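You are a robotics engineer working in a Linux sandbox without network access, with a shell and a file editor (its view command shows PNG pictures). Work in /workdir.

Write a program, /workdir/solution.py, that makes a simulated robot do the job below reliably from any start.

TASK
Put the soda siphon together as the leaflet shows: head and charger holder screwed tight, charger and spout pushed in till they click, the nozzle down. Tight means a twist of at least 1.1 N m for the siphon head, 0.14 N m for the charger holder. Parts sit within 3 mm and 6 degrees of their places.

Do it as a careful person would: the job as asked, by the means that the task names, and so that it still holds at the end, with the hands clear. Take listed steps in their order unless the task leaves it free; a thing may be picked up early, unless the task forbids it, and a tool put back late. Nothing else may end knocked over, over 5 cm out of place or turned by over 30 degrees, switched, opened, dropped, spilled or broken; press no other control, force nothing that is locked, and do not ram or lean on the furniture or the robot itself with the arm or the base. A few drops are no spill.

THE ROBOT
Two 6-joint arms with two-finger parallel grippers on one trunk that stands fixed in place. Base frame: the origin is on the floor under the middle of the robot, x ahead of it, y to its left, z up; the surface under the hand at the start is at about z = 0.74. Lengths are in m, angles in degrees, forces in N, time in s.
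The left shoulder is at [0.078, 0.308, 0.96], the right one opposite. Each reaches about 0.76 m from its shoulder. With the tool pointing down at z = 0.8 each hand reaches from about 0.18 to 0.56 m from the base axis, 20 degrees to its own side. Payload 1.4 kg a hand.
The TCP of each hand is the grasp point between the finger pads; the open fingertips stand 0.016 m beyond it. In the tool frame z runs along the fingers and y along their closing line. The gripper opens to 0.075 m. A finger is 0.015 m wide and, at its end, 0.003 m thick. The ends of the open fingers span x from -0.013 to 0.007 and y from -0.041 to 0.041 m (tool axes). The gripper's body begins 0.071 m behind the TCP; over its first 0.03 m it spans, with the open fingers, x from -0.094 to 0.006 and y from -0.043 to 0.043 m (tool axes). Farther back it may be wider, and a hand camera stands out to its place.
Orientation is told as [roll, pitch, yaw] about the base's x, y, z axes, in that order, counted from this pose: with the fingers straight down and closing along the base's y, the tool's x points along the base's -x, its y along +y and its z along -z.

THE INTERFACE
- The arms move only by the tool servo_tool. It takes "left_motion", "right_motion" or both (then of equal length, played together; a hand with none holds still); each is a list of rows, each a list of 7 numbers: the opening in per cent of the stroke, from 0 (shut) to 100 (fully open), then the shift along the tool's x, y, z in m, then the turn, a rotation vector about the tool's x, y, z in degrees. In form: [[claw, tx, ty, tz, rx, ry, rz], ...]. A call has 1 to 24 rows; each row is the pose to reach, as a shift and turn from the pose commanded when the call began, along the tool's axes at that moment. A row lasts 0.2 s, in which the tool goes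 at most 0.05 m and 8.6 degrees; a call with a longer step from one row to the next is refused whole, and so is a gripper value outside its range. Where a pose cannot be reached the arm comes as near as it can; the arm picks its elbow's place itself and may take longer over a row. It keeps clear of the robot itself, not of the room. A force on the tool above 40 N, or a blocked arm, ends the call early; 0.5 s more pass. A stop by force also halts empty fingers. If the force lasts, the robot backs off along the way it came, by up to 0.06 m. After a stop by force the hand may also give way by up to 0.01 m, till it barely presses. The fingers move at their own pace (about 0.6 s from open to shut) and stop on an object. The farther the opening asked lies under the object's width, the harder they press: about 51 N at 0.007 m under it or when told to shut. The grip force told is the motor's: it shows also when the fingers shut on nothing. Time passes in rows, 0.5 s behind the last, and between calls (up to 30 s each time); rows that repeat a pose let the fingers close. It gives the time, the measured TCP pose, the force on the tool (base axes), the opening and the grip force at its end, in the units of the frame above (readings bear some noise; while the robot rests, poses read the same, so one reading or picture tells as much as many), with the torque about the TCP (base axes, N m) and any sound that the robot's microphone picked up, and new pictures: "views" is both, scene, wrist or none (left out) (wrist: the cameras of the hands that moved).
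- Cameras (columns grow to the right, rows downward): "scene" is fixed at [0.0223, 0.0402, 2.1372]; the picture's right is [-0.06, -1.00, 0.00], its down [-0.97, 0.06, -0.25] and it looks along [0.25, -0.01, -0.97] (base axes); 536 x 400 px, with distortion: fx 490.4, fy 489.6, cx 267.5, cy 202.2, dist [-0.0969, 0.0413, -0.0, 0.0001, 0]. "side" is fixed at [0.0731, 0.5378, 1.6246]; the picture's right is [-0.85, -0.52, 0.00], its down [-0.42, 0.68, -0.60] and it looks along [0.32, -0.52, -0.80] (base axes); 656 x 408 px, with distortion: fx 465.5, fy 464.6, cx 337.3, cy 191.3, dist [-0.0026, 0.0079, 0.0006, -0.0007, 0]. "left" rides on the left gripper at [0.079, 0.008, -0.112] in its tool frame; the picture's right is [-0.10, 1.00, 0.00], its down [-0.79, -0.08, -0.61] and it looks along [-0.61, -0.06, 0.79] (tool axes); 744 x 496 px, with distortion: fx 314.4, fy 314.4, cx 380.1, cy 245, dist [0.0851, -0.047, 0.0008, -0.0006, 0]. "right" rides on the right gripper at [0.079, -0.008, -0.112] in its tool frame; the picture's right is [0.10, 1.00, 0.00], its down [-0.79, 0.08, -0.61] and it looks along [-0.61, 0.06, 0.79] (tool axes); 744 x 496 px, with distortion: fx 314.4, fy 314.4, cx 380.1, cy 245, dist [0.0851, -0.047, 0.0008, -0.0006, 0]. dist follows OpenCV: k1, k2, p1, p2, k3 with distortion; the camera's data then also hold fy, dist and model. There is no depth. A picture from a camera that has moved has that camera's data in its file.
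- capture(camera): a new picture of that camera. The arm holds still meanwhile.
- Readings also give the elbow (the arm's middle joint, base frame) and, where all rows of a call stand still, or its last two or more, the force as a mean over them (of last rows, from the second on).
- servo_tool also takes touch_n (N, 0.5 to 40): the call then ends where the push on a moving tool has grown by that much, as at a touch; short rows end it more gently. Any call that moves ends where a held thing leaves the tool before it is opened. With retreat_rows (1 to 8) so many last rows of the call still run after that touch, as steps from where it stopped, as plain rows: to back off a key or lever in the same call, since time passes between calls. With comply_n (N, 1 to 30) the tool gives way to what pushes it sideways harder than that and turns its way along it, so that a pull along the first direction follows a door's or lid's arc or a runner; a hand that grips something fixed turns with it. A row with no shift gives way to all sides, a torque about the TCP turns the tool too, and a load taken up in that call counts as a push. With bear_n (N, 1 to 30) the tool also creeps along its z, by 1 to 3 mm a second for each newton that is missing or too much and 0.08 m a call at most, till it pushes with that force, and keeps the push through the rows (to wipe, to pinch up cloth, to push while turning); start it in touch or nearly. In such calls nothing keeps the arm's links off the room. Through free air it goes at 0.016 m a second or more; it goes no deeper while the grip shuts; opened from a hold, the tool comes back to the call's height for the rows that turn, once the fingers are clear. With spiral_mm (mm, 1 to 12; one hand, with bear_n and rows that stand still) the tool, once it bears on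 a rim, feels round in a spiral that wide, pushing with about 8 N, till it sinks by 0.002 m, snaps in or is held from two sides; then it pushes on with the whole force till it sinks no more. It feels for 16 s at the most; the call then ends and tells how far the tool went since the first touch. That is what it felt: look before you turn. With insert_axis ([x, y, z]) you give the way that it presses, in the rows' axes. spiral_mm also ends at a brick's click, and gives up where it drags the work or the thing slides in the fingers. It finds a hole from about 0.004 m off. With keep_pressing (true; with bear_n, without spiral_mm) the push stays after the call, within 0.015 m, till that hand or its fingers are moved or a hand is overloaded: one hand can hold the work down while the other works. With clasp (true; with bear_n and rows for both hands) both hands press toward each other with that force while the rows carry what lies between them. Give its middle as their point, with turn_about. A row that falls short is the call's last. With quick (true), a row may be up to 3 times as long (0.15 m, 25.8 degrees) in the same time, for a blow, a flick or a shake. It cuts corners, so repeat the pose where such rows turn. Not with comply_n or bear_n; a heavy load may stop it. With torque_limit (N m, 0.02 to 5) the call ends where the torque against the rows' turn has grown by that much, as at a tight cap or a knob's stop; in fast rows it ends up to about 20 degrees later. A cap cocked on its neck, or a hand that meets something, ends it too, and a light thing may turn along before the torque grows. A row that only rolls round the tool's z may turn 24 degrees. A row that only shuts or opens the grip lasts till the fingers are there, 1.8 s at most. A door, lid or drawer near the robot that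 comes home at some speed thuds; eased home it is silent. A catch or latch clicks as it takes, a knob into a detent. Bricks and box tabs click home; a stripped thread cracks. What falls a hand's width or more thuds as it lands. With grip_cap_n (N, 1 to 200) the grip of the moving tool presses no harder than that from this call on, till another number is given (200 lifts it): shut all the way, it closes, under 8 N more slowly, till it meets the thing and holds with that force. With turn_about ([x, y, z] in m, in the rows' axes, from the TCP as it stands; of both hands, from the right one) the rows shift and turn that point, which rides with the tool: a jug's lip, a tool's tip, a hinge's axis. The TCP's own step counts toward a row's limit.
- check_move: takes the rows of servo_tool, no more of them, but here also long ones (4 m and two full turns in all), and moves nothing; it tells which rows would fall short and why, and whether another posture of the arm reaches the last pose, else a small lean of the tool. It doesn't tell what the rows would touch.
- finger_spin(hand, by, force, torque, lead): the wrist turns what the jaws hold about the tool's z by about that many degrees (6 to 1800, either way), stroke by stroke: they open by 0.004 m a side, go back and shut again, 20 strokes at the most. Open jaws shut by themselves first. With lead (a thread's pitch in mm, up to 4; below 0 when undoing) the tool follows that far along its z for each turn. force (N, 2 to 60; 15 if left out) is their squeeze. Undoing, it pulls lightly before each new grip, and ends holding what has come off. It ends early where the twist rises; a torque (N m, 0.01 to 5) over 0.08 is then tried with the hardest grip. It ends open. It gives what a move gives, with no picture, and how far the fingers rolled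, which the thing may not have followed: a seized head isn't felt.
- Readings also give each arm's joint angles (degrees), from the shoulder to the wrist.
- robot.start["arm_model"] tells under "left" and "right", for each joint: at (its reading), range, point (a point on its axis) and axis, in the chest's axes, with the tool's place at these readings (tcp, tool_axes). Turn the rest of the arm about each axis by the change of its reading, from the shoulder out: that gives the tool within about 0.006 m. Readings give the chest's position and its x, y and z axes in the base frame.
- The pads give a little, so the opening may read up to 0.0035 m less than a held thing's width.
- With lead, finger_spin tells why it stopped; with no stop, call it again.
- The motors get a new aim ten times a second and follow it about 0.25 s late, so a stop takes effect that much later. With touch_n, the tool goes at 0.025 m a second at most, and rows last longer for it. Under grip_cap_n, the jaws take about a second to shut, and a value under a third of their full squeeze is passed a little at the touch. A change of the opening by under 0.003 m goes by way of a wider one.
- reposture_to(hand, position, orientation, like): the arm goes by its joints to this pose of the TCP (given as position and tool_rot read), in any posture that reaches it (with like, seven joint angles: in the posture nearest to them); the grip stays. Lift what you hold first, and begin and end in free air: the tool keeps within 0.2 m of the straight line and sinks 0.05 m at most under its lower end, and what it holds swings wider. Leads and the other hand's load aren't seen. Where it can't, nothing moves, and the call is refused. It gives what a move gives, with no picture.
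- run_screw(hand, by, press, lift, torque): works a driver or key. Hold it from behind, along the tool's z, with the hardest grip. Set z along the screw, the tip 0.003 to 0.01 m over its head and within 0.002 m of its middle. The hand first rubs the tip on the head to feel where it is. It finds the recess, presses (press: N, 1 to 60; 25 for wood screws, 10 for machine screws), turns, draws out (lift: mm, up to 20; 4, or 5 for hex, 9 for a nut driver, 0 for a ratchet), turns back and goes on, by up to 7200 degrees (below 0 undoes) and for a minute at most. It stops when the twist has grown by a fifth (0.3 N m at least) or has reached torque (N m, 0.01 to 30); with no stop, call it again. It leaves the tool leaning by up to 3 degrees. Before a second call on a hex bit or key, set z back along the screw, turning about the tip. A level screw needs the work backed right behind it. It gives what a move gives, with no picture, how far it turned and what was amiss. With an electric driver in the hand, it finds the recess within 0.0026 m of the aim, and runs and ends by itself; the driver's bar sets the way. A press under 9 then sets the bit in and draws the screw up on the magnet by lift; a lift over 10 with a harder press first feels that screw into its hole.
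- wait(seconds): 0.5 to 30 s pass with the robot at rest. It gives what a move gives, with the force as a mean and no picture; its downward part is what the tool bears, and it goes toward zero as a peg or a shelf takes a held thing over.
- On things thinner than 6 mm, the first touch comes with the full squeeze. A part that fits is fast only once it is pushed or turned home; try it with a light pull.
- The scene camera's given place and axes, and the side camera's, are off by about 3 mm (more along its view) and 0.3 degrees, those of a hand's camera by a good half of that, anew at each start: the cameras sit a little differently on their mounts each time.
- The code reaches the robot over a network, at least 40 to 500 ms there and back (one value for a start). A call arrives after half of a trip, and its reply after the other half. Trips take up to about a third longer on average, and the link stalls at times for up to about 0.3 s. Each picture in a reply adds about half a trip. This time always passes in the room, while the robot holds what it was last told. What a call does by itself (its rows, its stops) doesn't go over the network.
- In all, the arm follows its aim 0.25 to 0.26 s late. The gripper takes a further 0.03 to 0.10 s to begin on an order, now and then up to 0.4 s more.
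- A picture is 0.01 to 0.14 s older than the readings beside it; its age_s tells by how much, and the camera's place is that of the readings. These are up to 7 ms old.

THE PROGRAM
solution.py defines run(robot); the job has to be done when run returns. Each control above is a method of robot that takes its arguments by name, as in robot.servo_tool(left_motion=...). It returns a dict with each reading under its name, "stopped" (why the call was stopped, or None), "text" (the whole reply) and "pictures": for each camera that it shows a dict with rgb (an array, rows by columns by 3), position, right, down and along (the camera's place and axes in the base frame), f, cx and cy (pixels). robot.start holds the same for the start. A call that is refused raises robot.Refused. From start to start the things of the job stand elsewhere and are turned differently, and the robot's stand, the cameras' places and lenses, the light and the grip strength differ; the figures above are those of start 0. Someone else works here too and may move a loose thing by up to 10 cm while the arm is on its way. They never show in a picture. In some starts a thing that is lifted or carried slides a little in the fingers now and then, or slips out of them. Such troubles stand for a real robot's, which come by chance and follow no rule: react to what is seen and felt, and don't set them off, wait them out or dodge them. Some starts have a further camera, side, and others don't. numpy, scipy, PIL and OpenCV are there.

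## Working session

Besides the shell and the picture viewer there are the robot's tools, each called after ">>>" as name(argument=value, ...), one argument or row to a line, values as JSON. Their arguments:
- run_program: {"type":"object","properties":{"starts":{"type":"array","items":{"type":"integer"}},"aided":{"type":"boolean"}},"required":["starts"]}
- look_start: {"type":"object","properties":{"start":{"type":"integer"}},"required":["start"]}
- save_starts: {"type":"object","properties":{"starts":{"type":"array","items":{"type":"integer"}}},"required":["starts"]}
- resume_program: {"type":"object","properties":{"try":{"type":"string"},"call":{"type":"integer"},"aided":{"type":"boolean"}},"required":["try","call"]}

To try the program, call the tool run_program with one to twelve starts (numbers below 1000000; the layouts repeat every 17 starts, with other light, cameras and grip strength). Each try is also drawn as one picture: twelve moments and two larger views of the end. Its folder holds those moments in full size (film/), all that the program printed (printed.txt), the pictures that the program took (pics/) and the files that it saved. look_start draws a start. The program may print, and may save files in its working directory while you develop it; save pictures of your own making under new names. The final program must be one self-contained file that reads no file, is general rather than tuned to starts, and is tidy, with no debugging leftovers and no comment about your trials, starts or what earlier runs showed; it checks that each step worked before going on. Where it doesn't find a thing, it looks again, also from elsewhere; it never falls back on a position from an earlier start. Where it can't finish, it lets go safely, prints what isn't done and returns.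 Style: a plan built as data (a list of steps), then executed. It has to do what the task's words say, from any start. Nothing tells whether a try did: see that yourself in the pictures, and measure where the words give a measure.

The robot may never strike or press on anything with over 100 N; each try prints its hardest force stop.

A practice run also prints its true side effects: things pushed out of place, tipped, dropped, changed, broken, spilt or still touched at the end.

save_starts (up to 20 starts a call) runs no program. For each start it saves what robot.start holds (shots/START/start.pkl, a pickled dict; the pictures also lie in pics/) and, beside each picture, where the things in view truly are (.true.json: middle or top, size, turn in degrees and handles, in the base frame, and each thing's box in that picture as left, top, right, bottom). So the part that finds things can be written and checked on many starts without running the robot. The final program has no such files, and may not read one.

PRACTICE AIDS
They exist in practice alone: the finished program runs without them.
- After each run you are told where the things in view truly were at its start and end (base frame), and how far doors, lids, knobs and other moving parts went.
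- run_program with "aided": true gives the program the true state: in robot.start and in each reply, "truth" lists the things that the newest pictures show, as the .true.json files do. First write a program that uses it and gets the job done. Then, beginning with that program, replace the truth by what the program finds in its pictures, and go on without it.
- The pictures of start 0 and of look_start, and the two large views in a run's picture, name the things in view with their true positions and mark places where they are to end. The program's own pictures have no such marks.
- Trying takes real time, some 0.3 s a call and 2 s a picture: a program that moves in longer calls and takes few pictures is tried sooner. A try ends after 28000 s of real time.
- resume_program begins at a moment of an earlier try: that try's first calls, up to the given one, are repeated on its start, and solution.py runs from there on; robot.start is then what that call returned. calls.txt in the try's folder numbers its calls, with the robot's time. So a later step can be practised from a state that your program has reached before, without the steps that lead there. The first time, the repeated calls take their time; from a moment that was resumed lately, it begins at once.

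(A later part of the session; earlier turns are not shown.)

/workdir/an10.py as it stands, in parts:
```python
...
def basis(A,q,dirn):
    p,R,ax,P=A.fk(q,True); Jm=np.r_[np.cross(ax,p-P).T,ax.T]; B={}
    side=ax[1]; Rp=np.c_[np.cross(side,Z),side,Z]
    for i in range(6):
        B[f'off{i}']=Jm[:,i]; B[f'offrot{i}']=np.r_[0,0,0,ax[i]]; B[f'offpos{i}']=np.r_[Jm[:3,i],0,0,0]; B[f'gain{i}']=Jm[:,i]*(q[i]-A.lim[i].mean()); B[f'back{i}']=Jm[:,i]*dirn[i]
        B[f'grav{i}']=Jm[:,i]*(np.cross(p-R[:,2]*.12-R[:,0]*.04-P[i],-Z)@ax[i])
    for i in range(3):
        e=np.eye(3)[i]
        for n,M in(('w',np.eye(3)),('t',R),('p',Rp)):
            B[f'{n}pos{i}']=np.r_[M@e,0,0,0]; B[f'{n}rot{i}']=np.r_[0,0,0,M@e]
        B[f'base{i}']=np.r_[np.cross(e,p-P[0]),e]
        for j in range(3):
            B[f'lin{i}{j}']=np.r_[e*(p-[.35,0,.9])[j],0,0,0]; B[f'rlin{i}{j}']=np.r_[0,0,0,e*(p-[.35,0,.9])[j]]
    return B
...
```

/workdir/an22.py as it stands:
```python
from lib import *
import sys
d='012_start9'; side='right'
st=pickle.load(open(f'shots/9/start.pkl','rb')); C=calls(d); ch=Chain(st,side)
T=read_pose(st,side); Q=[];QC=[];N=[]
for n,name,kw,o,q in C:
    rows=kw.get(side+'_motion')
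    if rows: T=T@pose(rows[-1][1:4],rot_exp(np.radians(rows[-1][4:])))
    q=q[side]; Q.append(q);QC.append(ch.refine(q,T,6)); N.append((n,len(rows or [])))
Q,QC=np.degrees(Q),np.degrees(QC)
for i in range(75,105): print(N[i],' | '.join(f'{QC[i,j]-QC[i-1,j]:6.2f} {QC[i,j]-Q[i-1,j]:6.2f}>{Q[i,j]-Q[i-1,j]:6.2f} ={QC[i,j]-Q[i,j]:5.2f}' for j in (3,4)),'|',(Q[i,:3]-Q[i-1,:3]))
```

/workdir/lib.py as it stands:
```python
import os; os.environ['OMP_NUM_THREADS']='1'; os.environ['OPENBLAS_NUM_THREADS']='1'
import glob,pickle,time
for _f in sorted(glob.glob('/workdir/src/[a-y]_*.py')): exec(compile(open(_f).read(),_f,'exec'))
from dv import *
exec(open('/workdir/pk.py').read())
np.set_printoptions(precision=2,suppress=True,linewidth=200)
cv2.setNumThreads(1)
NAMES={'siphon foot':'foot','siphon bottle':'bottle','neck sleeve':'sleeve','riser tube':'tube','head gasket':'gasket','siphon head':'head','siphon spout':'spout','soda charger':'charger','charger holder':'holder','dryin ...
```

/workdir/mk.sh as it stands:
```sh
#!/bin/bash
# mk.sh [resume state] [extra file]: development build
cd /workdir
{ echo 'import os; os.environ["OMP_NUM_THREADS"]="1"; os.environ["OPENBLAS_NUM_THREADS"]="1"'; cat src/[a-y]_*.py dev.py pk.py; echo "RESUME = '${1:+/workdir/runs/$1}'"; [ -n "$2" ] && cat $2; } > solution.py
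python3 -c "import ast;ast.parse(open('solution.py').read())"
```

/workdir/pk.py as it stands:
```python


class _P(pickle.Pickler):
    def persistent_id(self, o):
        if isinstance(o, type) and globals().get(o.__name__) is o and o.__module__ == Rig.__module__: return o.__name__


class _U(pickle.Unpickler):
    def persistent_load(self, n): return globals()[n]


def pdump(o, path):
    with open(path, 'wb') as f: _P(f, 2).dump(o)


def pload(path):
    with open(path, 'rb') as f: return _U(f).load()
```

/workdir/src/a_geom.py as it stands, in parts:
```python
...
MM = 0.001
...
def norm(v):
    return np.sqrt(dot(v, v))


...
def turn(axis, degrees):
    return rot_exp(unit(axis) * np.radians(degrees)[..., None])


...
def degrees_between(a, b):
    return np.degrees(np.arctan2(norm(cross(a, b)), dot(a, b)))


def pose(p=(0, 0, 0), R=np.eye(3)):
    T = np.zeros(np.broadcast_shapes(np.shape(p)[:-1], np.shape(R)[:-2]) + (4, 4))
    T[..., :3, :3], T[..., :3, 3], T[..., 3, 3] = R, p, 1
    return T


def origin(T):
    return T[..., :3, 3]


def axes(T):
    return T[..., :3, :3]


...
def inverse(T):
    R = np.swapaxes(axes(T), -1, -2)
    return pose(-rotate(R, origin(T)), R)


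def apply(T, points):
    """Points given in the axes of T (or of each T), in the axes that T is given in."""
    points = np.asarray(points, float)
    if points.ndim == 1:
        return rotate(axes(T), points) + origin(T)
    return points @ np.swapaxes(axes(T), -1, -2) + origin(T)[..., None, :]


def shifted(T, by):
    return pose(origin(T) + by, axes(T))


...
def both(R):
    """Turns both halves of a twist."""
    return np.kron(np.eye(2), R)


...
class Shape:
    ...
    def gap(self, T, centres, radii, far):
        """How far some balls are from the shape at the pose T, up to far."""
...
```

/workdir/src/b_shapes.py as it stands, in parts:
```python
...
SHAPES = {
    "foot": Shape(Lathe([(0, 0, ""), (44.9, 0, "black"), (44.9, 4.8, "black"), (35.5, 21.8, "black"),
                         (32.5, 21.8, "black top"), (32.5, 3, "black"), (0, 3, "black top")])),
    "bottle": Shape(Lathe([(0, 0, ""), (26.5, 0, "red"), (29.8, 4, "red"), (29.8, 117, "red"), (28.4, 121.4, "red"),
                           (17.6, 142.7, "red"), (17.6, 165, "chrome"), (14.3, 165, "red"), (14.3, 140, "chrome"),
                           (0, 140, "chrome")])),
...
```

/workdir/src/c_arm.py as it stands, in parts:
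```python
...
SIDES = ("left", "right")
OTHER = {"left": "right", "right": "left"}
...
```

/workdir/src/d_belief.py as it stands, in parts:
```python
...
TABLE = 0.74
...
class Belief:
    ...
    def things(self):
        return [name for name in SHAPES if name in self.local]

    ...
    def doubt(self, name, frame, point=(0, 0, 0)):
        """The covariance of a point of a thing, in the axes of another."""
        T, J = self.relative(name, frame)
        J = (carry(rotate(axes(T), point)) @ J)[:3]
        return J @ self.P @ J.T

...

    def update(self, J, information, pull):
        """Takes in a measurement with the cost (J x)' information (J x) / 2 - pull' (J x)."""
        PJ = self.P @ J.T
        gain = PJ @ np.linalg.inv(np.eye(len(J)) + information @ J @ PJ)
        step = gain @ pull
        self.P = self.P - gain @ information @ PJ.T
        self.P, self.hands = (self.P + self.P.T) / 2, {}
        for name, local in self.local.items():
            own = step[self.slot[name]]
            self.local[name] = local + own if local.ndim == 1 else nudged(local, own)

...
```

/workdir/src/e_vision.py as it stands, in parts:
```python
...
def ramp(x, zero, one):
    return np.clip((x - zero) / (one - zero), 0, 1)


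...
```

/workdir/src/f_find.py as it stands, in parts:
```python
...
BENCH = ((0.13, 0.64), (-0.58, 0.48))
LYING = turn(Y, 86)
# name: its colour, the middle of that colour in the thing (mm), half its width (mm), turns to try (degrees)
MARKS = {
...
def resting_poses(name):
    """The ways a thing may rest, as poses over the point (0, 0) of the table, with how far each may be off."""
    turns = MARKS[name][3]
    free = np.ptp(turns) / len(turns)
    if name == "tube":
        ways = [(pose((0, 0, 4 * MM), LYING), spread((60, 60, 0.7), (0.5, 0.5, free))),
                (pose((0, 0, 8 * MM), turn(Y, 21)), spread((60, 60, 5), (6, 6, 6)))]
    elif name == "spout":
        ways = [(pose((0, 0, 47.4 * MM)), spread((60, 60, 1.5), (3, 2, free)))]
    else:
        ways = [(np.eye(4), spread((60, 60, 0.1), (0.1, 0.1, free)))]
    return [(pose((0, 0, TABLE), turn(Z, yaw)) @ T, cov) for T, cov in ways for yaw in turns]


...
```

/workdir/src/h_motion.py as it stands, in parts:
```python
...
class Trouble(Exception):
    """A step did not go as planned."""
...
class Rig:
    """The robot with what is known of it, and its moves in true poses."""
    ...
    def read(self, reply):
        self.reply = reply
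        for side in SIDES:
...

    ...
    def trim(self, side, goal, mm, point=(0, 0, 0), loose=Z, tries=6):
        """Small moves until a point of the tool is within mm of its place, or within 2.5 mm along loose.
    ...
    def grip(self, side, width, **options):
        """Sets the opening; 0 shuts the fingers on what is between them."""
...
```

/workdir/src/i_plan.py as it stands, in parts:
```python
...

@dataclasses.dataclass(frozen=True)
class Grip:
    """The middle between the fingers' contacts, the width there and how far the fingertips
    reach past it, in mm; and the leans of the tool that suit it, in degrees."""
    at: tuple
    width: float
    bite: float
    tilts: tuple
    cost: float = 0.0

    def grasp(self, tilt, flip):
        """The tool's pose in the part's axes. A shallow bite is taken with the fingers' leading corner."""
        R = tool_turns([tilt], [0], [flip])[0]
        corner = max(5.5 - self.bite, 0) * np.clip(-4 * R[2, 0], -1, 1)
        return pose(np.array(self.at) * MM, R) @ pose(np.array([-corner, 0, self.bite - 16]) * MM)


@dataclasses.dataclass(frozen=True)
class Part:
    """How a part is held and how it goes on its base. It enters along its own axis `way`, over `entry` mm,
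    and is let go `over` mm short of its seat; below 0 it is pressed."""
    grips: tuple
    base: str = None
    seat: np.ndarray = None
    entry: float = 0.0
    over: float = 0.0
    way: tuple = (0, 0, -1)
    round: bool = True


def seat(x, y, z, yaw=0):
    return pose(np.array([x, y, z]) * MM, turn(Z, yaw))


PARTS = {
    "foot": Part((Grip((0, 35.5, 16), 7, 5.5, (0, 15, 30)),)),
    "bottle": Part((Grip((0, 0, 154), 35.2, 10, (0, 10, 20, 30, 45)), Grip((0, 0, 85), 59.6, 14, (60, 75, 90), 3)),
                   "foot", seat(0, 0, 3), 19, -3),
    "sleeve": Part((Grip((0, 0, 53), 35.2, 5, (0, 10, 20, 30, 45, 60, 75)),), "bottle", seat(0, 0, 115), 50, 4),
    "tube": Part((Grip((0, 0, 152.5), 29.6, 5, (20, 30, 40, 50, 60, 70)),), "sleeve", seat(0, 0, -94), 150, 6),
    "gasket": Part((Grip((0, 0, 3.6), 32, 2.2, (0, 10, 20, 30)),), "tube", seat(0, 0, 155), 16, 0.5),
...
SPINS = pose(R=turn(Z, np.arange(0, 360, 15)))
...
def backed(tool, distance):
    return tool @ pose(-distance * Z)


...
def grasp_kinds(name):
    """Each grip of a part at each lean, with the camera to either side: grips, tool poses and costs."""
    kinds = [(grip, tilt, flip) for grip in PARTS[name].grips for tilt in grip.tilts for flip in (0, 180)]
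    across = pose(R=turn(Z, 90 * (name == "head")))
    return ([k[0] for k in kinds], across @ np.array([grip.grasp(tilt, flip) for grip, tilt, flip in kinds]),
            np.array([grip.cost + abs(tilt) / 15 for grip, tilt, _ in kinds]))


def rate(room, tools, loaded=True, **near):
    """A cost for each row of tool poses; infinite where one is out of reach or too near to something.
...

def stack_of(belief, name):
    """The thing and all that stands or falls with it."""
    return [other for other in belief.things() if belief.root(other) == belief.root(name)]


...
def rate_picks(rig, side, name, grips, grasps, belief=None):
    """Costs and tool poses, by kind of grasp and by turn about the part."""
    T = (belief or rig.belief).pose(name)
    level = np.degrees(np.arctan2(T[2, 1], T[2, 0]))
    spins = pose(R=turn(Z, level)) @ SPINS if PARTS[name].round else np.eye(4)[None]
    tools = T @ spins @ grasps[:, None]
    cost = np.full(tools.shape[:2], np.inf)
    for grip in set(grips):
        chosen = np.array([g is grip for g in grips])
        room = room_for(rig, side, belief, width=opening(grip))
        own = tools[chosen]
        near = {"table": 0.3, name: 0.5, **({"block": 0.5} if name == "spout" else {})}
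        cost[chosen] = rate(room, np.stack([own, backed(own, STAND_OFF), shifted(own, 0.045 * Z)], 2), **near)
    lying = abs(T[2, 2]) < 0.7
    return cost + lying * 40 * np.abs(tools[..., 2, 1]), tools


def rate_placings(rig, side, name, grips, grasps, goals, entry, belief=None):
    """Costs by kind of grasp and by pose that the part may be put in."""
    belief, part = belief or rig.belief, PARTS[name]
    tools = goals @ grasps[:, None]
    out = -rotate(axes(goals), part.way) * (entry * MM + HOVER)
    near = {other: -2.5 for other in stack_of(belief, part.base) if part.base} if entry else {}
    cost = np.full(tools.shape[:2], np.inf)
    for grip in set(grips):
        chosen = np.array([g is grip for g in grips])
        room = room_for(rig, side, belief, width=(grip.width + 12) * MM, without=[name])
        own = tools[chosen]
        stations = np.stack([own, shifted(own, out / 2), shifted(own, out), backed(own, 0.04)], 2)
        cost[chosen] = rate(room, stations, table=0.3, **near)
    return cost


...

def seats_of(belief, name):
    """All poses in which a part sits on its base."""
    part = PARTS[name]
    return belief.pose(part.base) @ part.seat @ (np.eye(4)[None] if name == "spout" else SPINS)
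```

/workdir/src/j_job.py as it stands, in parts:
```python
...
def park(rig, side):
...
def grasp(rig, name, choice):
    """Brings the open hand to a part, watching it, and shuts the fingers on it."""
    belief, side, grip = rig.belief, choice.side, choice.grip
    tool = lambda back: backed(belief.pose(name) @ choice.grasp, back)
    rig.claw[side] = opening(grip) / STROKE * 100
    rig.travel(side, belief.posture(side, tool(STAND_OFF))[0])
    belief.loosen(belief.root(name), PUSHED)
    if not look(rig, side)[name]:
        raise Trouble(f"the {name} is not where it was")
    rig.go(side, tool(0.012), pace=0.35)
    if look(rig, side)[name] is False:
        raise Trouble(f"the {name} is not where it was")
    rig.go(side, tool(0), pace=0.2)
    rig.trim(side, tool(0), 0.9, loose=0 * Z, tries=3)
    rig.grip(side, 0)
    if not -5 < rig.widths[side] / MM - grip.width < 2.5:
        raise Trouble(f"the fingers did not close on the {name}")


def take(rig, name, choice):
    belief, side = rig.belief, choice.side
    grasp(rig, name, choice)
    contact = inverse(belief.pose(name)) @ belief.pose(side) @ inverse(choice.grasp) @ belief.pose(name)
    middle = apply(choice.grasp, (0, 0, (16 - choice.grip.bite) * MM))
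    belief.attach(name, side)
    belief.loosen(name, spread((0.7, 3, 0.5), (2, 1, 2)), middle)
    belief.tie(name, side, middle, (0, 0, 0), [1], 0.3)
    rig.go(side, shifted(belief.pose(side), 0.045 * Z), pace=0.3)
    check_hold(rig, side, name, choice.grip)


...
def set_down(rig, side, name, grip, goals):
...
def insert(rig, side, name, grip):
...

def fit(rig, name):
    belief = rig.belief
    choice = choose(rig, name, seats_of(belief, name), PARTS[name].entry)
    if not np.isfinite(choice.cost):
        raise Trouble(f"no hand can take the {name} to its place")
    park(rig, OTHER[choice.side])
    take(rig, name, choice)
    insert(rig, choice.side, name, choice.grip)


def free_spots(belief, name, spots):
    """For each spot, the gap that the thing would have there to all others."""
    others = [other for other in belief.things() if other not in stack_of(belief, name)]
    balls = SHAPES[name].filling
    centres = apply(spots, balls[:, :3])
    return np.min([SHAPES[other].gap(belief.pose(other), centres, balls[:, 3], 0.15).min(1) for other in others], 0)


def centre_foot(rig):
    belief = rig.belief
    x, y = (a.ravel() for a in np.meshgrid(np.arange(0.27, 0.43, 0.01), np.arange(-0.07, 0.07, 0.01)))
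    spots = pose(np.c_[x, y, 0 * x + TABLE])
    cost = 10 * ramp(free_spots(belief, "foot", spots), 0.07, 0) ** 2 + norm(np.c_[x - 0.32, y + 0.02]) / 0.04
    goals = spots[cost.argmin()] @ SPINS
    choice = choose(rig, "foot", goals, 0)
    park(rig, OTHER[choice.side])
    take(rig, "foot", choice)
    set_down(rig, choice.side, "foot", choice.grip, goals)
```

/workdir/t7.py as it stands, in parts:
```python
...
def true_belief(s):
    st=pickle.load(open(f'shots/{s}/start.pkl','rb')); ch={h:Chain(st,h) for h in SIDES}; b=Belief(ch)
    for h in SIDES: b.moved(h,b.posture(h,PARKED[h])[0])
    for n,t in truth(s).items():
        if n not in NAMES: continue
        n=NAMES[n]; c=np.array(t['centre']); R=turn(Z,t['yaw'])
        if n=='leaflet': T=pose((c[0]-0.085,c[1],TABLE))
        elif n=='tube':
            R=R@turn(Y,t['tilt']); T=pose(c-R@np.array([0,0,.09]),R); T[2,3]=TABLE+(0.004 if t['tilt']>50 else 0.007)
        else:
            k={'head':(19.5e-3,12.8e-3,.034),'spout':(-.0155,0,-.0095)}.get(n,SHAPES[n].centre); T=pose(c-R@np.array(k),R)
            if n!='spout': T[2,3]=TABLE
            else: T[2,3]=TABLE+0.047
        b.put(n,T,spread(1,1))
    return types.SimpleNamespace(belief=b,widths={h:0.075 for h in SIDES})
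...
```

>>> run_program(
  starts=[9],
  aided=true,
)

```text
start 9: the program ran to its end; ended at 205 s after 141 calls; force stops 0; side effects: none; picture: runs/012_start9/film.png
truly, at the start (base frame, m): siphon foot middle [0.353, -0.092, 0.751], turned -178.0 degrees; siphon bottle middle [0.427, 0.233, 0.822], turned 85.0 degrees; neck sleeve middle [0.356, 0.059, 0.768], turned 2.0 degrees; riser tube middle [0.474, 0.074, 0.75], turned 96.0 degrees; head gasket middle [0.452, 0.011, 0.743], turned -97.0 degrees; siphon head middle [0.501, -0.13, 0.774], turned -139.0 degrees; siphon spout middle [0.392, -0.32, 0.778], turned -90.0 degrees; soda charger middle [0.494, -0.406, 0.772], turned 161.0 degrees; charger holder middle [0.327, -0.415, 0.777], turned 116.0 degrees; ice block middle [0.31, 0.47, 0.757], turned -96.0 degrees; drying block middle [0.39, -0.27, 0.76], turned -90.0 degrees; gold strainer lid middle [0.415, 0.43, 0.764], turned -90.0 degrees; ice dish middle [0.31, 0.5, 0.744], turned -90.0 degrees; ice block middle [0.31, 0.53, 0.757], turned -82.0 degrees; gold shaker tin middle [0.415, 0.535, 0.795], turned -90.0 degrees; gold shaker cap middle [0.51, 0.43, 0.751], turned -90.0 degrees
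truly, at the end (base frame, m): siphon foot middle [0.353, -0.092, 0.751], turned -178.0 degrees; siphon bottle middle [0.427, 0.233, 0.822], turned 85.0 degrees; neck sleeve middle [0.356, 0.059, 0.768], turned 2.0 degrees; riser tube middle [0.474, 0.074, 0.75], turned 96.0 degrees; head gasket middle [0.452, 0.011, 0.743], turned -97.0 degrees; siphon head middle [0.501, -0.13, 0.774], turned -139.0 degrees; siphon spout middle [0.392, -0.32, 0.778], turned -90.0 degrees; soda charger middle [0.494, -0.406, 0.772], turned 161.0 degrees; charger holder middle [0.327, -0.415, 0.777], turned 116.0 degrees; ice block middle [0.31, 0.47, 0.757], turned -96.0 degrees; drying block middle [0.39, -0.27, 0.76], turned -90.0 degrees; gold strainer lid middle [0.415, 0.43, 0.764], turned -90.0 degrees; ice dish middle [0.31, 0.5, 0.744], turned -90.0 degrees; ice block middle [0.31, 0.53, 0.757], turned -82.0 degrees; gold shaker tin middle [0.415, 0.535, 0.795], turned -90.0 degrees; garnish tin middle [0.295, -0.59, 0.752], turned -90.0 degrees
```

```bash
cd /workdir && grep -E "trim|go miss|descent" runs/012_start9/log.txt | sed 's/   *//; s/miss//; s/  */ /g' | tr '\n' '|' | sed 's/descent|\([^|]*\)|/D \1\n/g' | cut -c1-240; sed -i "s/011_start9/012_start9/; s/range(85,115)/range(75,105)/; s/for j in range(3)/for j in (3,4)/; s/Q\[i,3:\]-Q\[i-1,3:\]/Q[i,:3]-Q[i-1,:3]/" an22.py; python3 an22.py
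```

```text
go [-0.7 0.5 -1.8] 0.6deg|go [ 0.4 -0.2 -1.9] 0.2deg|trim True in 2 [ 0.4 -0.3 -1.9] 0.2deg|trim True in 0 [ 0. 0.1 -2.4] 0.2deg|D go [ 1.1 -0.3 -1.3] 0.2deg
go [ 1. -0.5 -0.8] 0.4deg|go [ 0.1 -0.2 -2.1] 0.4deg|trim True in 3 [-0.2 -0.1 -2.3] 0.4deg|go [ 1.1 -0.8 -2.2] 0.2deg|go [-0.2 -0.2 -2. ] 0.4deg|trim True in 3 [-0.3 -0.1 -2.1] 0.4deg|D go [ 0.4 -0.4 -0.4] 0.2deg
go [-0.7 0.9 -1.7] 0.3deg|trim True in 3 [ 0.5 -0. -1.7] 0.4deg|go [-0.8 -0. 0.5] 0.3deg|trim True in 3 [-0.1 -0.2 2.1] 0.2deg|D go [-0.1 -0. 1. ] 0.2deg
go [ 0.3 -0.7 1.9] 0.2deg|trim True in 2 [0.3 0.1 0.6] 0.2deg|trim True in 1 [-0.1 -0.1 0.5] 0.6deg|D go [ 0.4 -1. 1.4] 0.3deg
go [ 0.1 0.6 -2.1] 0.4deg|go [-0.6 0.4 -1.3] 0.2deg|trim True in 3 [-0.1 -0.1 -0.2] 0.0deg|trim False in 6 [-0.5 -0.1 0.9] 0.3deg|D go [ 0.6 -0.1 -1. ] 0.1deg
go [-0.4 -1.3 0.9] 0.2deg|trim False in 6 [ 0.8 -0.2 -1.3] 0.2deg|go [-2.2 0.5 -1.7] 0.5deg|trim True in 4 [ 0.1 -0.4 1. ] 0.4deg|D go [-1.2 1.8 -1.3] 0.3deg
go [ 1.1 1.1 -0.1] 0.3deg|go [-0.1 1.5 -1.5] 0.5deg|trim False in 6 [-0.5 1.5 -1.6] 0.5deg|trim True in 1 [ 0. 0.3 -0.9] 0.6deg|D go [1.2 0.6 1. ] 0.3deg
go [-0.1 0.1 -0.3] 0.4deg|trim True in 0 [-0.1 0.3 -0.3] 0.4deg|trim True in 2 [-0.4 0. 0.9] 0.3deg|D go [ 0.7 -0.1 1.4] 0.4deg
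go [ 0.4 -0.1 1.1] 0.4deg|trim True in 0 [ 0.3 -0.1 1.1] 0.4deg|trim True in 1 [-0.4 -0.3 1.2] 0.3deg|D go [ 0.8 -0.4 0.4] 0.3deg
go [ 0.8 -2.2 1.6] 0.2deg|trim True in 1 [ 0.2 -0.1 1.4] 0.6deg|trim True in 1 [-0.3 0. 1.6] 0.8deg|D go [-1.6 -0.5 -1.9] 0.4deg
go [ 0.4 0.9 -0.6] 0.2deg|go [-0.9 0.1 -1.5] 0.2deg|trim True in 5 [-0. -0.4 0.8] 0.2deg|go [-0.2 0.6 3. ] 0.2deg|go [-1.1 -0.9 -1.4] 0.2deg|trim False in 6 [ 0.6 0.5 -2.5] 0.1deg|D go [1.1 0.3 1.8] 0.3deg
go [-0.4 1.1 0.9] 0.2deg|trim True in 1 [ 0.2 -0.4 -0.3] 0.5deg|trim False in 6 [ 0.2 0.1 -0.9] 0.6deg|D go [1.4 0.2 0.9] 0.5deg
go [-0.2 0.6 -4.5] 0.4deg|go [2.4 3.1 2.7] 0.6deg|go [ 0.8 1.4 -0.5] 0.1deg|trim True in 4 [-0.2 -0.1 -1.3] 0.3deg|trim False in 6 [-0.1 0.3 -1.2] 0.4deg|D go [-0.5 1. 2. ] 0.4deg
go [ 0.6 -0.1 0.4] 0.2deg|go [-0.4 -0.1 -1.9] 0.4deg|trim True in 3 [-0.2 -0.1 -2. ] 0.3deg|trim True in 0 [-0.1 0.5 -2.1] 0.3deg|D go [ 0.5 -0. 0.9] 0.1deg
go [-0.5 2.3 0.7] 0.6deg|trim True in 1 [-0.1 -0.1 -1. ] 0.2deg|trim True in 5 [-0.4 0.1 -2.1] 0.4deg|D go [0.2 0.5 1.7] 0.3deg
go [ 0.2 -1.5 -0.1] 0.3deg|trim True in 2 [-0.1 -0.3 -0.3] 0.4deg|trim True in 2 [-0.4 -0.1 -1.4] 0.5deg|D go [ 0.5 -0.6 -0.9] 0.3deg
(76, 5)  -1.92  -2.71> -2.00 =-0.71 |   1.52   0.57>  0.05 = 0.52 | [-0.06  0.2   1.66]
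(77, 4)   7.67   6.96>  5.99 = 0.97 |  -3.98  -3.46> -2.67 =-0.79 | [-10.85  -0.47  -1.36]
(78, 5)  -6.00  -5.03> -4.01 =-1.02 |  -0.09  -0.88> -0.28 =-0.60 | [ 0.29 -0.11  4.34]
(79, 3)  -0.06  -1.08> -0.29 =-0.79 |  -0.67  -1.27> -0.58 =-0.69 | [ 0.02 -0.02  0.18]
(80, 3)   1.81   1.02>  0.38 = 0.65 |  -0.16  -0.85> -0.21 =-0.63 | [-0.    0.   -0.05]
(81, 5)  -3.63  -2.98> -2.18 =-0.80 |   2.17   1.53>  1.00 = 0.53 | [0.54 0.1  2.18]
(82, 12)   6.40   5.60>  4.55 = 1.04 |  32.94  33.47> 32.84 = 0.63 | [  7.5  -10.11   1.2 ]
(83, 5)  -6.10  -5.06> -4.46 =-0.60 |   0.11   0.74>  0.12 = 0.62 | [0.12 0.35 4.61]
(84, 3)   1.63   1.02> -0.01 = 1.03 |   0.15   0.78>  0.03 = 0.74 | [-0.07 -0.08  0.45]
(85, 3)   0.13   1.17>  0.05 = 1.12 |  -1.33  -0.59> -0.13 =-0.46 | [-0.24 -0.21 -0.14]
(86, 3)  -1.89  -0.77> -0.61 =-0.15 |   1.19   0.72>  0.27 = 0.45 | [ 0.01 -0.02 -0.13]
(87, 3)   1.66   1.50>  0.03 = 1.47 |   0.00   0.45> -0.08 = 0.53 | [ 0.01 -0.19 -0.01]
(88, 3)   0.43   1.90>  0.67 = 1.23 |   0.00   0.53>  0.08 = 0.45 | [-0.03 -0.02 -0.06]
(89, 3)  -1.67  -0.44> -0.08 =-0.36 |   0.11   0.56> -0.07 = 0.63 | [ 0.02  0.01 -0.18]
(90, 3)   1.53   1.17>  0.57 = 0.60 |   0.19   0.82>  0.38 = 0.44 | [ 0.02 -0.02 -0.39]
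(91, 3)  -1.55  -0.95> -0.03 =-0.91 |  -1.51  -1.07> -0.58 =-0.48 | [-0.09  0.06 -0.  ]
(92, 3)  -0.41  -1.32> -0.54 =-0.78 |  -0.12  -0.60> -0.13 =-0.47 | [-0.22  0.06  0.84]
(93, 3)  -0.30  -1.09>  0.05 =-1.14 |  -0.00  -0.47>  0.04 =-0.51 | [ 0.01  0.21 -0.03]
(94, 3)  -0.27  -1.41> -0.61 =-0.80 |  -0.08  -0.60> -0.20 =-0.39 | [-0.04  0.28  0.03]
(95, 4)  -1.00  -1.80> -0.87 =-0.93 |   1.01   0.62>  0.10 = 0.52 | [ 0.23 -0.01  0.7 ]
(96, 6)  17.58  16.65> 15.76 = 0.89 |  -3.35  -2.83> -2.30 =-0.53 | [ -0.58   9.17 -16.44]
(97, 5)  -6.14  -5.25> -4.11 =-1.14 |  -0.07  -0.59> -0.08 =-0.51 | [-0.1   0.74  4.  ]
(98, 3)  -0.00  -1.14> -0.25 =-0.89 |   1.28   0.77>  0.49 = 0.28 | [-0.1   0.02  0.26]
(99, 3)   0.00  -0.89> -0.17 =-0.73 |  -1.09  -0.81> -0.32 =-0.49 | [-0.19  0.07  0.25]
(100, 3)  -0.15  -0.88>  0.01 =-0.89 |  -0.47  -0.96> -0.46 =-0.50 | [-0.02 -0.02  0.01]
(101, 3)  -0.17  -1.06> -0.02 =-1.04 |  -0.00  -0.50>  0.00 =-0.50 | [0.   0.01 0.01]
(102, 3)  -0.16  -1.20> -0.51 =-0.69 |  -0.00  -0.50> -0.08 =-0.41 | [0.   0.07 0.05]
(103, 3)   1.73   1.04>  0.05 = 0.99 |   0.00  -0.41>  0.05 =-0.46 | [-0.01 -0.02  0.11]
(104, 3)   0.11   1.10>  0.01 = 1.09 |   0.00  -0.46> -0.03 =-0.43 | [-0.   -0.07  0.06]
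(105, 4)  -3.39  -2.29> -1.24 =-1.05 |   1.17   0.74>  0.05 = 0.69 | [0.27 0.37 0.87]
```

```bash
cd /workdir && cat >> lib.py <<'E'
def state(d,i):
    s,_,tr,_=pload(f'/workdir/runs/{d}/state{i}.pkl'); rig=Rig.__new__(Rig); vars(rig).update(s); return rig
fmt=lambda a:' '.join('  .' if not np.isfinite(x) else f'{x:3.0f}' for x in a)
E
python3 - <<'E'
from lib import *
rig=state('008_start9',4); b=rig.belief
print(b.pose('tube'), apply(b.pose('tube'),(0,0,.1525))*1000, np.sqrt(np.diag(b.doubt('tube',None,(0,0,.1525))))*1000)
grips,grasps,extra=grasp_kinds('tube')
for h in SIDES:
    print(fmt(rate_picks(rig,h,'tube',grips,grasps)[0].min(1)),'|',fmt(rate_placings(rig,h,'tube',grips,grasps,seats_of(b,'tube'),150).min(1)))
print(origin(b.pose('sleeve')),origin(b.local['sleeve']),degrees_between(b.pose('sleeve')[:3,2],Z))
E
tail -22 runs/008_start9/log.txt | cut -c1-200 | grep -v '^  File\|^    [a-z~^]*(' 
```

```text
[[ 0.07 -0.13  0.99  0.4 ]
 [ 0.01  0.99  0.13  0.08]
 [-1.   -0.    0.07  0.74]
 [ 0.    0.    0.    1.  ]] [549.37  98.01 754.45] [2.49 2.78 0.41]
  .   .   .   .   .   .   .   .   .   .   .   . |   .   .   0   4   0   1   0   1   0   1   0   0
  .   .   .   .   .   .   .   .   .   .   .   . |   .   .   0   3   0   2   0   0   0   0   0   0
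[ 0.32 -0.04  0.86] [0.   0.   0.11] 0.18088310074984795
   go miss [0.4 0.5 2.3] 0.4deg
 #128 LOOK r righ+0.60/1 bott+0.47/1 gask+0.56/0 foot+0.76/0 slee+0.36/0 head+0.45/1
     sleeve in hand [11.3  0.2 63.9] ax [-10.4  -0.2 -56.4] to seat [0.2 1.  6. ] 0.2deg sd [0.3 0.4 0.5]
 #129 171s servo r n2 p[321.2 -42.1 930.4] F[-0.1 -0.4  3.3] T[-0.03, 0.08, 0.06] w47.6/0   
 #130 173s servo r n5 p[317.  -46.3 968.1] F[-0.6  0.1 -3. ] T[0.07, -0.03, -0.04] w47.6/0   
   go miss [ 0.4  1.7 -1.6] 0.6deg
 #131 LOOK r righ+0.61/0 bott+0.46/1 gask+0.59/0 foot+0.75/1 slee+0.50/1 head+0.46/1
    foot on None [320.4 -43.4 740. ] tilt 0.1 yaw 1 true [0.31, -0.056, 0.751] z[0.74, 0.762] tilt 0 yaw -176.0
    bottle on foot [-0.4  0.5  5.2] tilt 0.2 yaw -44 true [0.31, -0.055, 0.827] z[0.745, 0.91] tilt 0 yaw 42.0
    sleeve on bottle [  0.4   1.1 114.6] tilt 0.2 yaw 76 true [0.311, -0.055, 0.888] z[0.86, 0.916] tilt 0 yaw 77.0
== step 4 fit ['tube'] after call 131 real 185s cpu 26
Traceback (most recent call last):
<run_path>.Trouble: no hand can take the tube to its place

    foot on None [320.4 -43.4 740. ] tilt 0.1 yaw 1 true [0.31, -0.056, 0.751] z[0.74, 0.762] tilt 0 yaw -176.0
    bottle on foot [-0.4  0.5  5.2] tilt 0.2 yaw -44 true [0.31, -0.055, 0.827] z[0.745, 0.91] tilt 0 yaw 42.0
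    sleeve on bottle [  0.4   1.1 114.6] tilt 0.2 yaw 76 true [0.311, -0.055, 0.888] z[0.86, 0.916] tilt 0 yaw 77.0
```

```bash
cd /workdir && python3 - <<'E'
import re
s=open('t7.py').read().replace("R=R@turn(Y,t['tilt'])","R=R@turn(Z,-90)@turn(Y,t['tilt'])"); open('t7.py','w').write(s)
s=open('src/d_belief.py').read()
s=s.replace('''    def update(self, J''','''    def respin(self, name, spin):
        """Counts a round thing's axes from another side of it."""
        self.local[name], M = self.local[name] @ spin, np.eye(len(self.P))
        for child in self.things():
            if self.parent[child] == name:
                self.local[child] = inverse(spin) @ self.local[child]
                M[self.slot[child], self.slot[child]] = both(axes(spin).T)
        self.P = M @ self.P @ M.T

    def update(self, J''')
open('src/d_belief.py','w').write(s)
s=open('src/i_plan.py').read()
s=s.replace('''"tube": Part((Grip((0, 0, 152.5), 29.6, 5, (20, 30, 40, 50, 60, 70)),), "sleeve", seat(0, 0, -94), 150, 6),''',
'''"tube": Part((Grip((0, 0, 152.5), 29.6, 5, (30, 40, 50, 60, 70, 80, 95)), Grip((0, 0, 112), 8, 6, (60, 85, 110, 125))),
                 "sleeve", seat(0, 0, -94), 150, 6),''')
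s=s.replace('seat(0, 0, 3), 19, -3','seat(0, 0, 5), 17, -3')
s=s.replace("np.array([grip.cost + abs(tilt) / 15 for grip, tilt, _ in kinds]))","np.array([grip.cost for grip, _, _ in kinds]))")
s=s.replace('''    """Costs and tool poses, by kind of grasp and by turn about the part."""''','''    """Costs by kind of grasp and by turn about the part, and those turns."""''')
s=s.replace("return cost + lying * 40 * np.abs(tools[..., 2, 1]), tools","return cost + lying * 40 * np.abs(tools[..., 2, 1]) + leaning(tools), spins")
s=s.replace("        cost[chosen] = rate(room, stations, table=0.3, **near)\n    return cost","        cost[chosen] = rate(room, stations, table=0.3, **near)\n    return cost + leaning(tools)")
s=s.replace("def stack_of(",'''def leaning(tools):
    return degrees_between(tools[..., :3, 2], -Z) / 30


def stack_of(''')
a=s.index("@dataclasses.dataclass\nclass Choice"); b=s.index("def seats_of")
s=s[:a]+'''@dataclasses.dataclass
class Choice:
    cost: float
    side: str
    grip: Grip
    grasp: np.ndarray
    spin: np.ndarray


def choose(rig, name, goals, entry, belief=None, sides=SIDES):
    """The best hand and grasp to take a part and put it in one of the goal poses."""
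    grips, grasps, extra = grasp_kinds(name)
    choices = []
    for side in sides:
        picks, spins = rate_picks(rig, side, name, grips, grasps, belief)
        total = extra + picks.min(1) + rate_placings(rig, side, name, grips, grasps, goals, entry, belief).min(1)
        kind = total.argmin()
        choices.append(Choice(total[kind], side, grips[kind], grasps[kind], spins[picks[kind].argmin()]))
    return min(choices, key=lambda choice: choice.cost)


def crowding(belief, name, poses):
    """For each pose, the gap that a thing would have to all others."""
    balls = SHAPES[name].filling
    centres = apply(poses, balls[:, :3])
    return np.min([SHAPES[other].gap(belief.pose(other), centres, balls[:, 3], 0.15).min(-1)
                   for other in belief.things() if other not in stack_of(belief, name)], 0)


def halfway_place(rig, name):
    """Poses on the table that a part can be brought to, and from which it can be brought to its seat."""
    belief, part = rig.belief, PARTS[name]
    grips, grasps, extra = grasp_kinds(name)
    upright = name != "tube"
    rest = np.eye(4) if upright else LYING[name]
    rest = shifted(rest, -apply(rest, SHAPES[name].centre) * [1, 1, 0])
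    x, y = (a.ravel() for a in np.meshgrid(np.arange(0.25, 0.48, 0.025), np.arange(-0.27, 0.28, 0.03)))
    places = pose(np.c_[x, y + belief.pose("leaflet")[1, 3], 0 * x + TABLE])[:, None] @ SPINS[::2] @ rest
    places = places if upright else places.reshape(-1, 1, 4, 4)
    crowded = 8 * ramp(crowding(belief, name, places).min(1), 0.06, 0.012) ** 2
    order = np.argsort(crowded + norm(origin(places[:, 0]) - origin(belief.pose(name))) + np.arange(len(places)) % 7 / 3)
    chosen = order[crowded[order] < 8][:360 // places.shape[1]]
    first, second = [], []
    for side in SIDES:
        between = rate_placings(rig, side, name, grips, grasps, places[chosen].reshape(-1, 4, 4), 0)
        between = between.reshape(len(grips), len(chosen), -1).min(2) + extra[:, None]
        first.append(between + rate_picks(rig, side, name, grips, grasps)[0].min(1)[:, None])
        second.append(between + rate_placings(rig, side, name, grips, grasps, seats_of(belief, name), part.entry).min(1)[:, None])
    total = np.min(first, (0, 1)) + np.min(second, (0, 1)) + crowded[chosen]
    if not np.isfinite(total.min(initial=np.inf)):
        raise Trouble(f"no hand can take the {name} to its place")
    return places[chosen[total.argmin()]]


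'''+s[b:]
open('src/i_plan.py','w').write(s)
s=open('src/f_find.py').read()
s=s.replace("LYING = turn(Y, 86)\n",'LYING = {"tube": pose((0, 0, 4 * MM), turn(Y, 86))}\n').replace("(pose((0, 0, 4 * MM), LYING), spread","(LYING[name], spread")
open('src/f_find.py','w').write(s)
s=open('src/j_job.py').read()
s=s.replace("    tool = lambda back: backed(belief.pose(name)","    belief.respin(name, choice.spin)\n    tool = lambda back: backed(belief.pose(name)")
s=s.replace("    contact = inverse(belief.pose(name)) @ belief.pose(side) @ inverse(choice.grasp) @ belief.pose(name)\n","")
a=s.index("def fit("); b=s.index("def centre_foot")
s=s[:a]+'''def move(rig, name, goals):
    """Puts a part elsewhere on the table."""
    choice = choose(rig, name, goals, 0)
    if not np.isfinite(choice.cost):
        raise Trouble(f"no hand can move the {name}")
    park(rig, OTHER[choice.side])
    take(rig, name, choice)
    set_down(rig, choice.side, name, choice.grip, goals)


def fit(rig, name):
    belief = rig.belief
    choice = choose(rig, name, seats_of(belief, name), PARTS[name].entry)
    if choice.cost > 20:
        move(rig, name, halfway_place(rig, name))
        choice = choose(rig, name, seats_of(belief, name), PARTS[name].entry)
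    if not np.isfinite(choice.cost):
        raise Trouble(f"no hand can take the {name} to its place")
    park(rig, OTHER[choice.side])
    take(rig, name, choice)
    insert(rig, choice.side, name, choice.grip)


'''+s[b:]
a=s.index("    goals = spots[cost.argmin()] @ SPINS")
s=s[:a]+'    move(rig, "foot", spots[cost.argmin()] @ SPINS)\n'
s=s.replace("free_spots(","crowding(")
s=s.replace("    rig.trim(side, tool(0), 0.9, loose=0 * Z, tries=3)\n","    rig.trim(side, tool(0), 1.2, tries=3)\n")
open('src/j_job.py','w').write(s)
E
python3 - <<'E'
from lib import *
rig=state('008_start9',4); b=rig.belief; t=time.time()
g=halfway_place(rig,'tube'); print(g[0],time.time()-t, choose(rig,'tube',g,0))
E
./mk.sh
```

```text
[[ 0.03  0.87  0.5   0.28]
 [-0.06  0.5  -0.86  0.26]
 [-1.    0.    0.07  0.74]
 [ 0.    0.    0.    1.  ]] 167.57078504562378 Choice(cost=np.float64(1.6043607755240281), side='left', grip=Grip(at=(0, 0, 112), width=8, bite=6, tilts=(60, 85, 110, 125), cost=0.0), grasp=array([[ 0.34,  0.  ,  0.94, -0.01],
       [ 0.  ,  1.  ,  0.  ,  0.  ],
       [-0.94,  0.  ,  0.34,  0.11],
       [ 0.  ,  0.  ,  0.  ,  1.  ]]), spin=array([[ 1., -0.,  0.,  0.],
       [ 0.,  1.,  0.,  0.],
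       [ 0.,  0.,  1.,  0.],
       [ 0.,  0.,  0.,  1.]]))
```

>>> run_program(
  starts=[9,4,1],
  aided=true,
)

```text
start 9: the program ran to its end; ended at 56 s after 29 calls; force stops 0; side effects: siphon foot is still touched; picture: runs/013_start9/film.png
truly, at the start (base frame, m): siphon foot middle [0.353, -0.092, 0.751], turned -178.0 degrees; siphon bottle middle [0.427, 0.233, 0.822], turned 85.0 degrees; neck sleeve middle [0.356, 0.059, 0.768], turned 2.0 degrees; riser tube middle [0.474, 0.074, 0.75], turned 96.0 degrees; head gasket middle [0.452, 0.011, 0.743], turned -97.0 degrees; siphon head middle [0.501, -0.13, 0.774], turned -139.0 degrees; siphon spout middle [0.392, -0.32, 0.778], turned -90.0 degrees; soda charger middle [0.494, -0.406, 0.772], turned 161.0 degrees; charger holder middle [0.327, -0.415, 0.777], turned 116.0 degrees; ice block middle [0.31, 0.47, 0.757], turned -96.0 degrees; drying block middle [0.39, -0.27, 0.76], turned -90.0 degrees; gold strainer lid middle [0.415, 0.43, 0.764], turned -90.0 degrees; ice dish middle [0.31, 0.5, 0.744], turned -90.0 degrees; ice block middle [0.31, 0.53, 0.757], turned -82.0 degrees; gold shaker tin middle [0.415, 0.535, 0.795], turned -90.0 degrees; gold shaker cap middle [0.51, 0.43, 0.751], turned -90.0 degrees
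truly, at the end (base frame, m): siphon foot middle [0.357, -0.092, 0.76], turned -179.0 degrees; siphon bottle middle [0.427, 0.233, 0.822], turned 85.0 degrees; neck sleeve middle [0.356, 0.059, 0.768], turned 2.0 degrees; riser tube middle [0.474, 0.074, 0.75], turned 96.0 degrees; head gasket middle [0.452, 0.011, 0.743], turned -97.0 degrees; siphon head middle [0.501, -0.13, 0.774], turned -139.0 degrees; siphon spout middle [0.392, -0.32, 0.778], turned -90.0 degrees; soda charger middle [0.494, -0.406, 0.772], turned 161.0 degrees; charger holder middle [0.327, -0.415, 0.777], turned 116.0 degrees; drying block middle [0.39, -0.27, 0.76], turned -90.0 degrees; leaflet middle [0.694, -0.07, 0.873], turned -90.0 degrees; garnish tin middle [0.295, -0.59, 0.752], turned -90.0 degrees; gin flask middle [0.225, -0.674, 0.751], turned -86.0 degrees; syrup flask middle [0.365, -0.676, 0.751], turned -93.0 degrees
FAILED 1 centre_foot [] Trouble('the fingers did not close on the foot')

start 4: the program ran to its end; ended at 66 s after 30 calls; force stops 0; side effects: siphon foot is still touched; picture: runs/013_start4/film.png
truly, at the start (base frame, m): siphon foot middle [0.364, -0.025, 0.751], turned -167.0 degrees; siphon bottle middle [0.482, 0.119, 0.822], turned 11.0 degrees; neck sleeve middle [0.265, -0.057, 0.768], turned 164.0 degrees; riser tube middle [0.513, -0.473, 0.75], turned -177.0 degrees; head gasket middle [0.276, 0.126, 0.743], turned -23.0 degrees; siphon head middle [0.46, -0.204, 0.774], turned -73.0 degrees; siphon spout middle [0.351, -0.302, 0.778], turned -90.0 degrees; soda charger middle [0.347, -0.11, 0.772], turned 10.0 degrees; charger holder middle [0.232, -0.269, 0.777], turned -88.0 degrees; drying block middle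 [0.349, -0.252, 0.76], turned -90.0 degrees; leaflet middle [0.644, -0.12, 0.873], turned -90.0 degrees; garnish tin middle [0.245, -0.64, 0.752], turned -90.0 degrees; gold strainer lid middle [0.365, 0.38, 0.764], turned -90.0 degrees
truly, at the end (base frame, m): siphon foot middle [0.367, -0.026, 0.762], turned -166.0 degrees; siphon bottle middle [0.482, 0.119, 0.822], turned 11.0 degrees; neck sleeve middle [0.265, -0.057, 0.768], turned 164.0 degrees; riser tube middle [0.513, -0.473, 0.75], turned -177.0 degrees; head gasket middle [0.276, 0.126, 0.743], turned -23.0 degrees; siphon head middle [0.46, -0.204, 0.774], turned -73.0 degrees; siphon spout middle [0.351, -0.302, 0.778], turned -90.0 degrees; soda charger middle [0.347, -0.11, 0.772], turned 10.0 degrees; charger holder middle [0.232, -0.269, 0.777], turned -88.0 degrees; drying block middle [0.349, -0.252, 0.76], turned -90.0 degrees; leaflet middle [0.644, -0.12, 0.873], turned -90.0 degrees; garnish tin middle [0.245, -0.64, 0.752], turned -90.0 degrees; gold strainer lid middle [0.365, 0.38, 0.764], turned -90.0 degrees; gold shaker cap middle [0.46, 0.38, 0.751], turned -90.0 degrees; syrup flask middle [0.315, -0.726, 0.751], turned -93.0 degrees
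FAILED 1 centre_foot [] Trouble('the fingers did not close on the foot')

start 1: the program ran to its end; ended at 64 s after 27 calls; force stops 0; side effects: siphon foot is still touched; picture: runs/013_start1/film.png
truly, at the start (base frame, m): siphon foot middle [0.402, 0.065, 0.751], turned -123.0 degrees; siphon bottle middle [0.341, 0.203, 0.822], turned 44.0 degrees; neck sleeve middle [0.324, -0.047, 0.768], turned 25.0 degrees; riser tube middle [0.366, -0.161, 0.827], turned 62.0 degrees; head gasket middle [0.364, 0.323, 0.743], turned 93.0 degrees; siphon head middle [0.469, -0.163, 0.774], turned 173.0 degrees; siphon spout middle [0.353, -0.231, 0.778], turned -92.0 degrees; soda charger middle [0.375, -0.046, 0.772], turned -41.0 degrees; charger holder middle [0.489, -0.279, 0.777], turned -12.0 degrees; drying block middle [0.353, -0.181, 0.76], turned -92.0 degrees; leaflet middle [0.644, 0.03, 0.873], turned -90.0 degrees; garnish tin middle [0.245, -0.49, 0.752], turned -90.0 degrees
truly, at the end (base frame, m): siphon foot middle [0.403, 0.066, 0.756], turned -122.0 degrees; siphon bottle middle [0.341, 0.203, 0.822], turned 44.0 degrees; neck sleeve middle [0.324, -0.047, 0.768], turned 25.0 degrees; riser tube middle [0.366, -0.161, 0.827], turned 62.0 degrees; head gasket middle [0.364, 0.323, 0.743], turned 93.0 degrees; siphon head middle [0.469, -0.163, 0.774], turned 173.0 degrees; siphon spout middle [0.353, -0.231, 0.778], turned -92.0 degrees; soda charger middle [0.375, -0.046, 0.772], turned -41.0 degrees; charger holder middle [0.489, -0.279, 0.777], turned -12.0 degrees; leaflet middle [0.644, 0.03, 0.873], turned -90.0 degrees; garnish tin middle [0.245, -0.49, 0.752], turned -90.0 degrees; drying block middle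 [0.353, -0.181, 0.76], turned -92.0 degrees; syrup flask middle [0.315, -0.576, 0.751], turned -93.0 degrees; gin flask middle [0.175, -0.574, 0.751], turned -86.0 degrees; blue pizza box inner wall middle [0.245, -0.684, 0.741], turned to 0.0 degrees (shut 90.0, open 0.0); gold strainer lid middle [0.365, 0.53, 0.764], turned -90.0 degrees
truly, parts that move: blue pizza box inner wall turns from 90 (shut) to 0 (open) degrees: 0 at the start, 0 to 0 on the way, 0 at the end; blue pizza box wall top turns from 90 (shut) to 0 (open) degrees: -0 at the start, -0 to -0 on the way, -0 at the end
FAILED 1 centre_foot [] Trouble('the fingers did not close on the foot')
```

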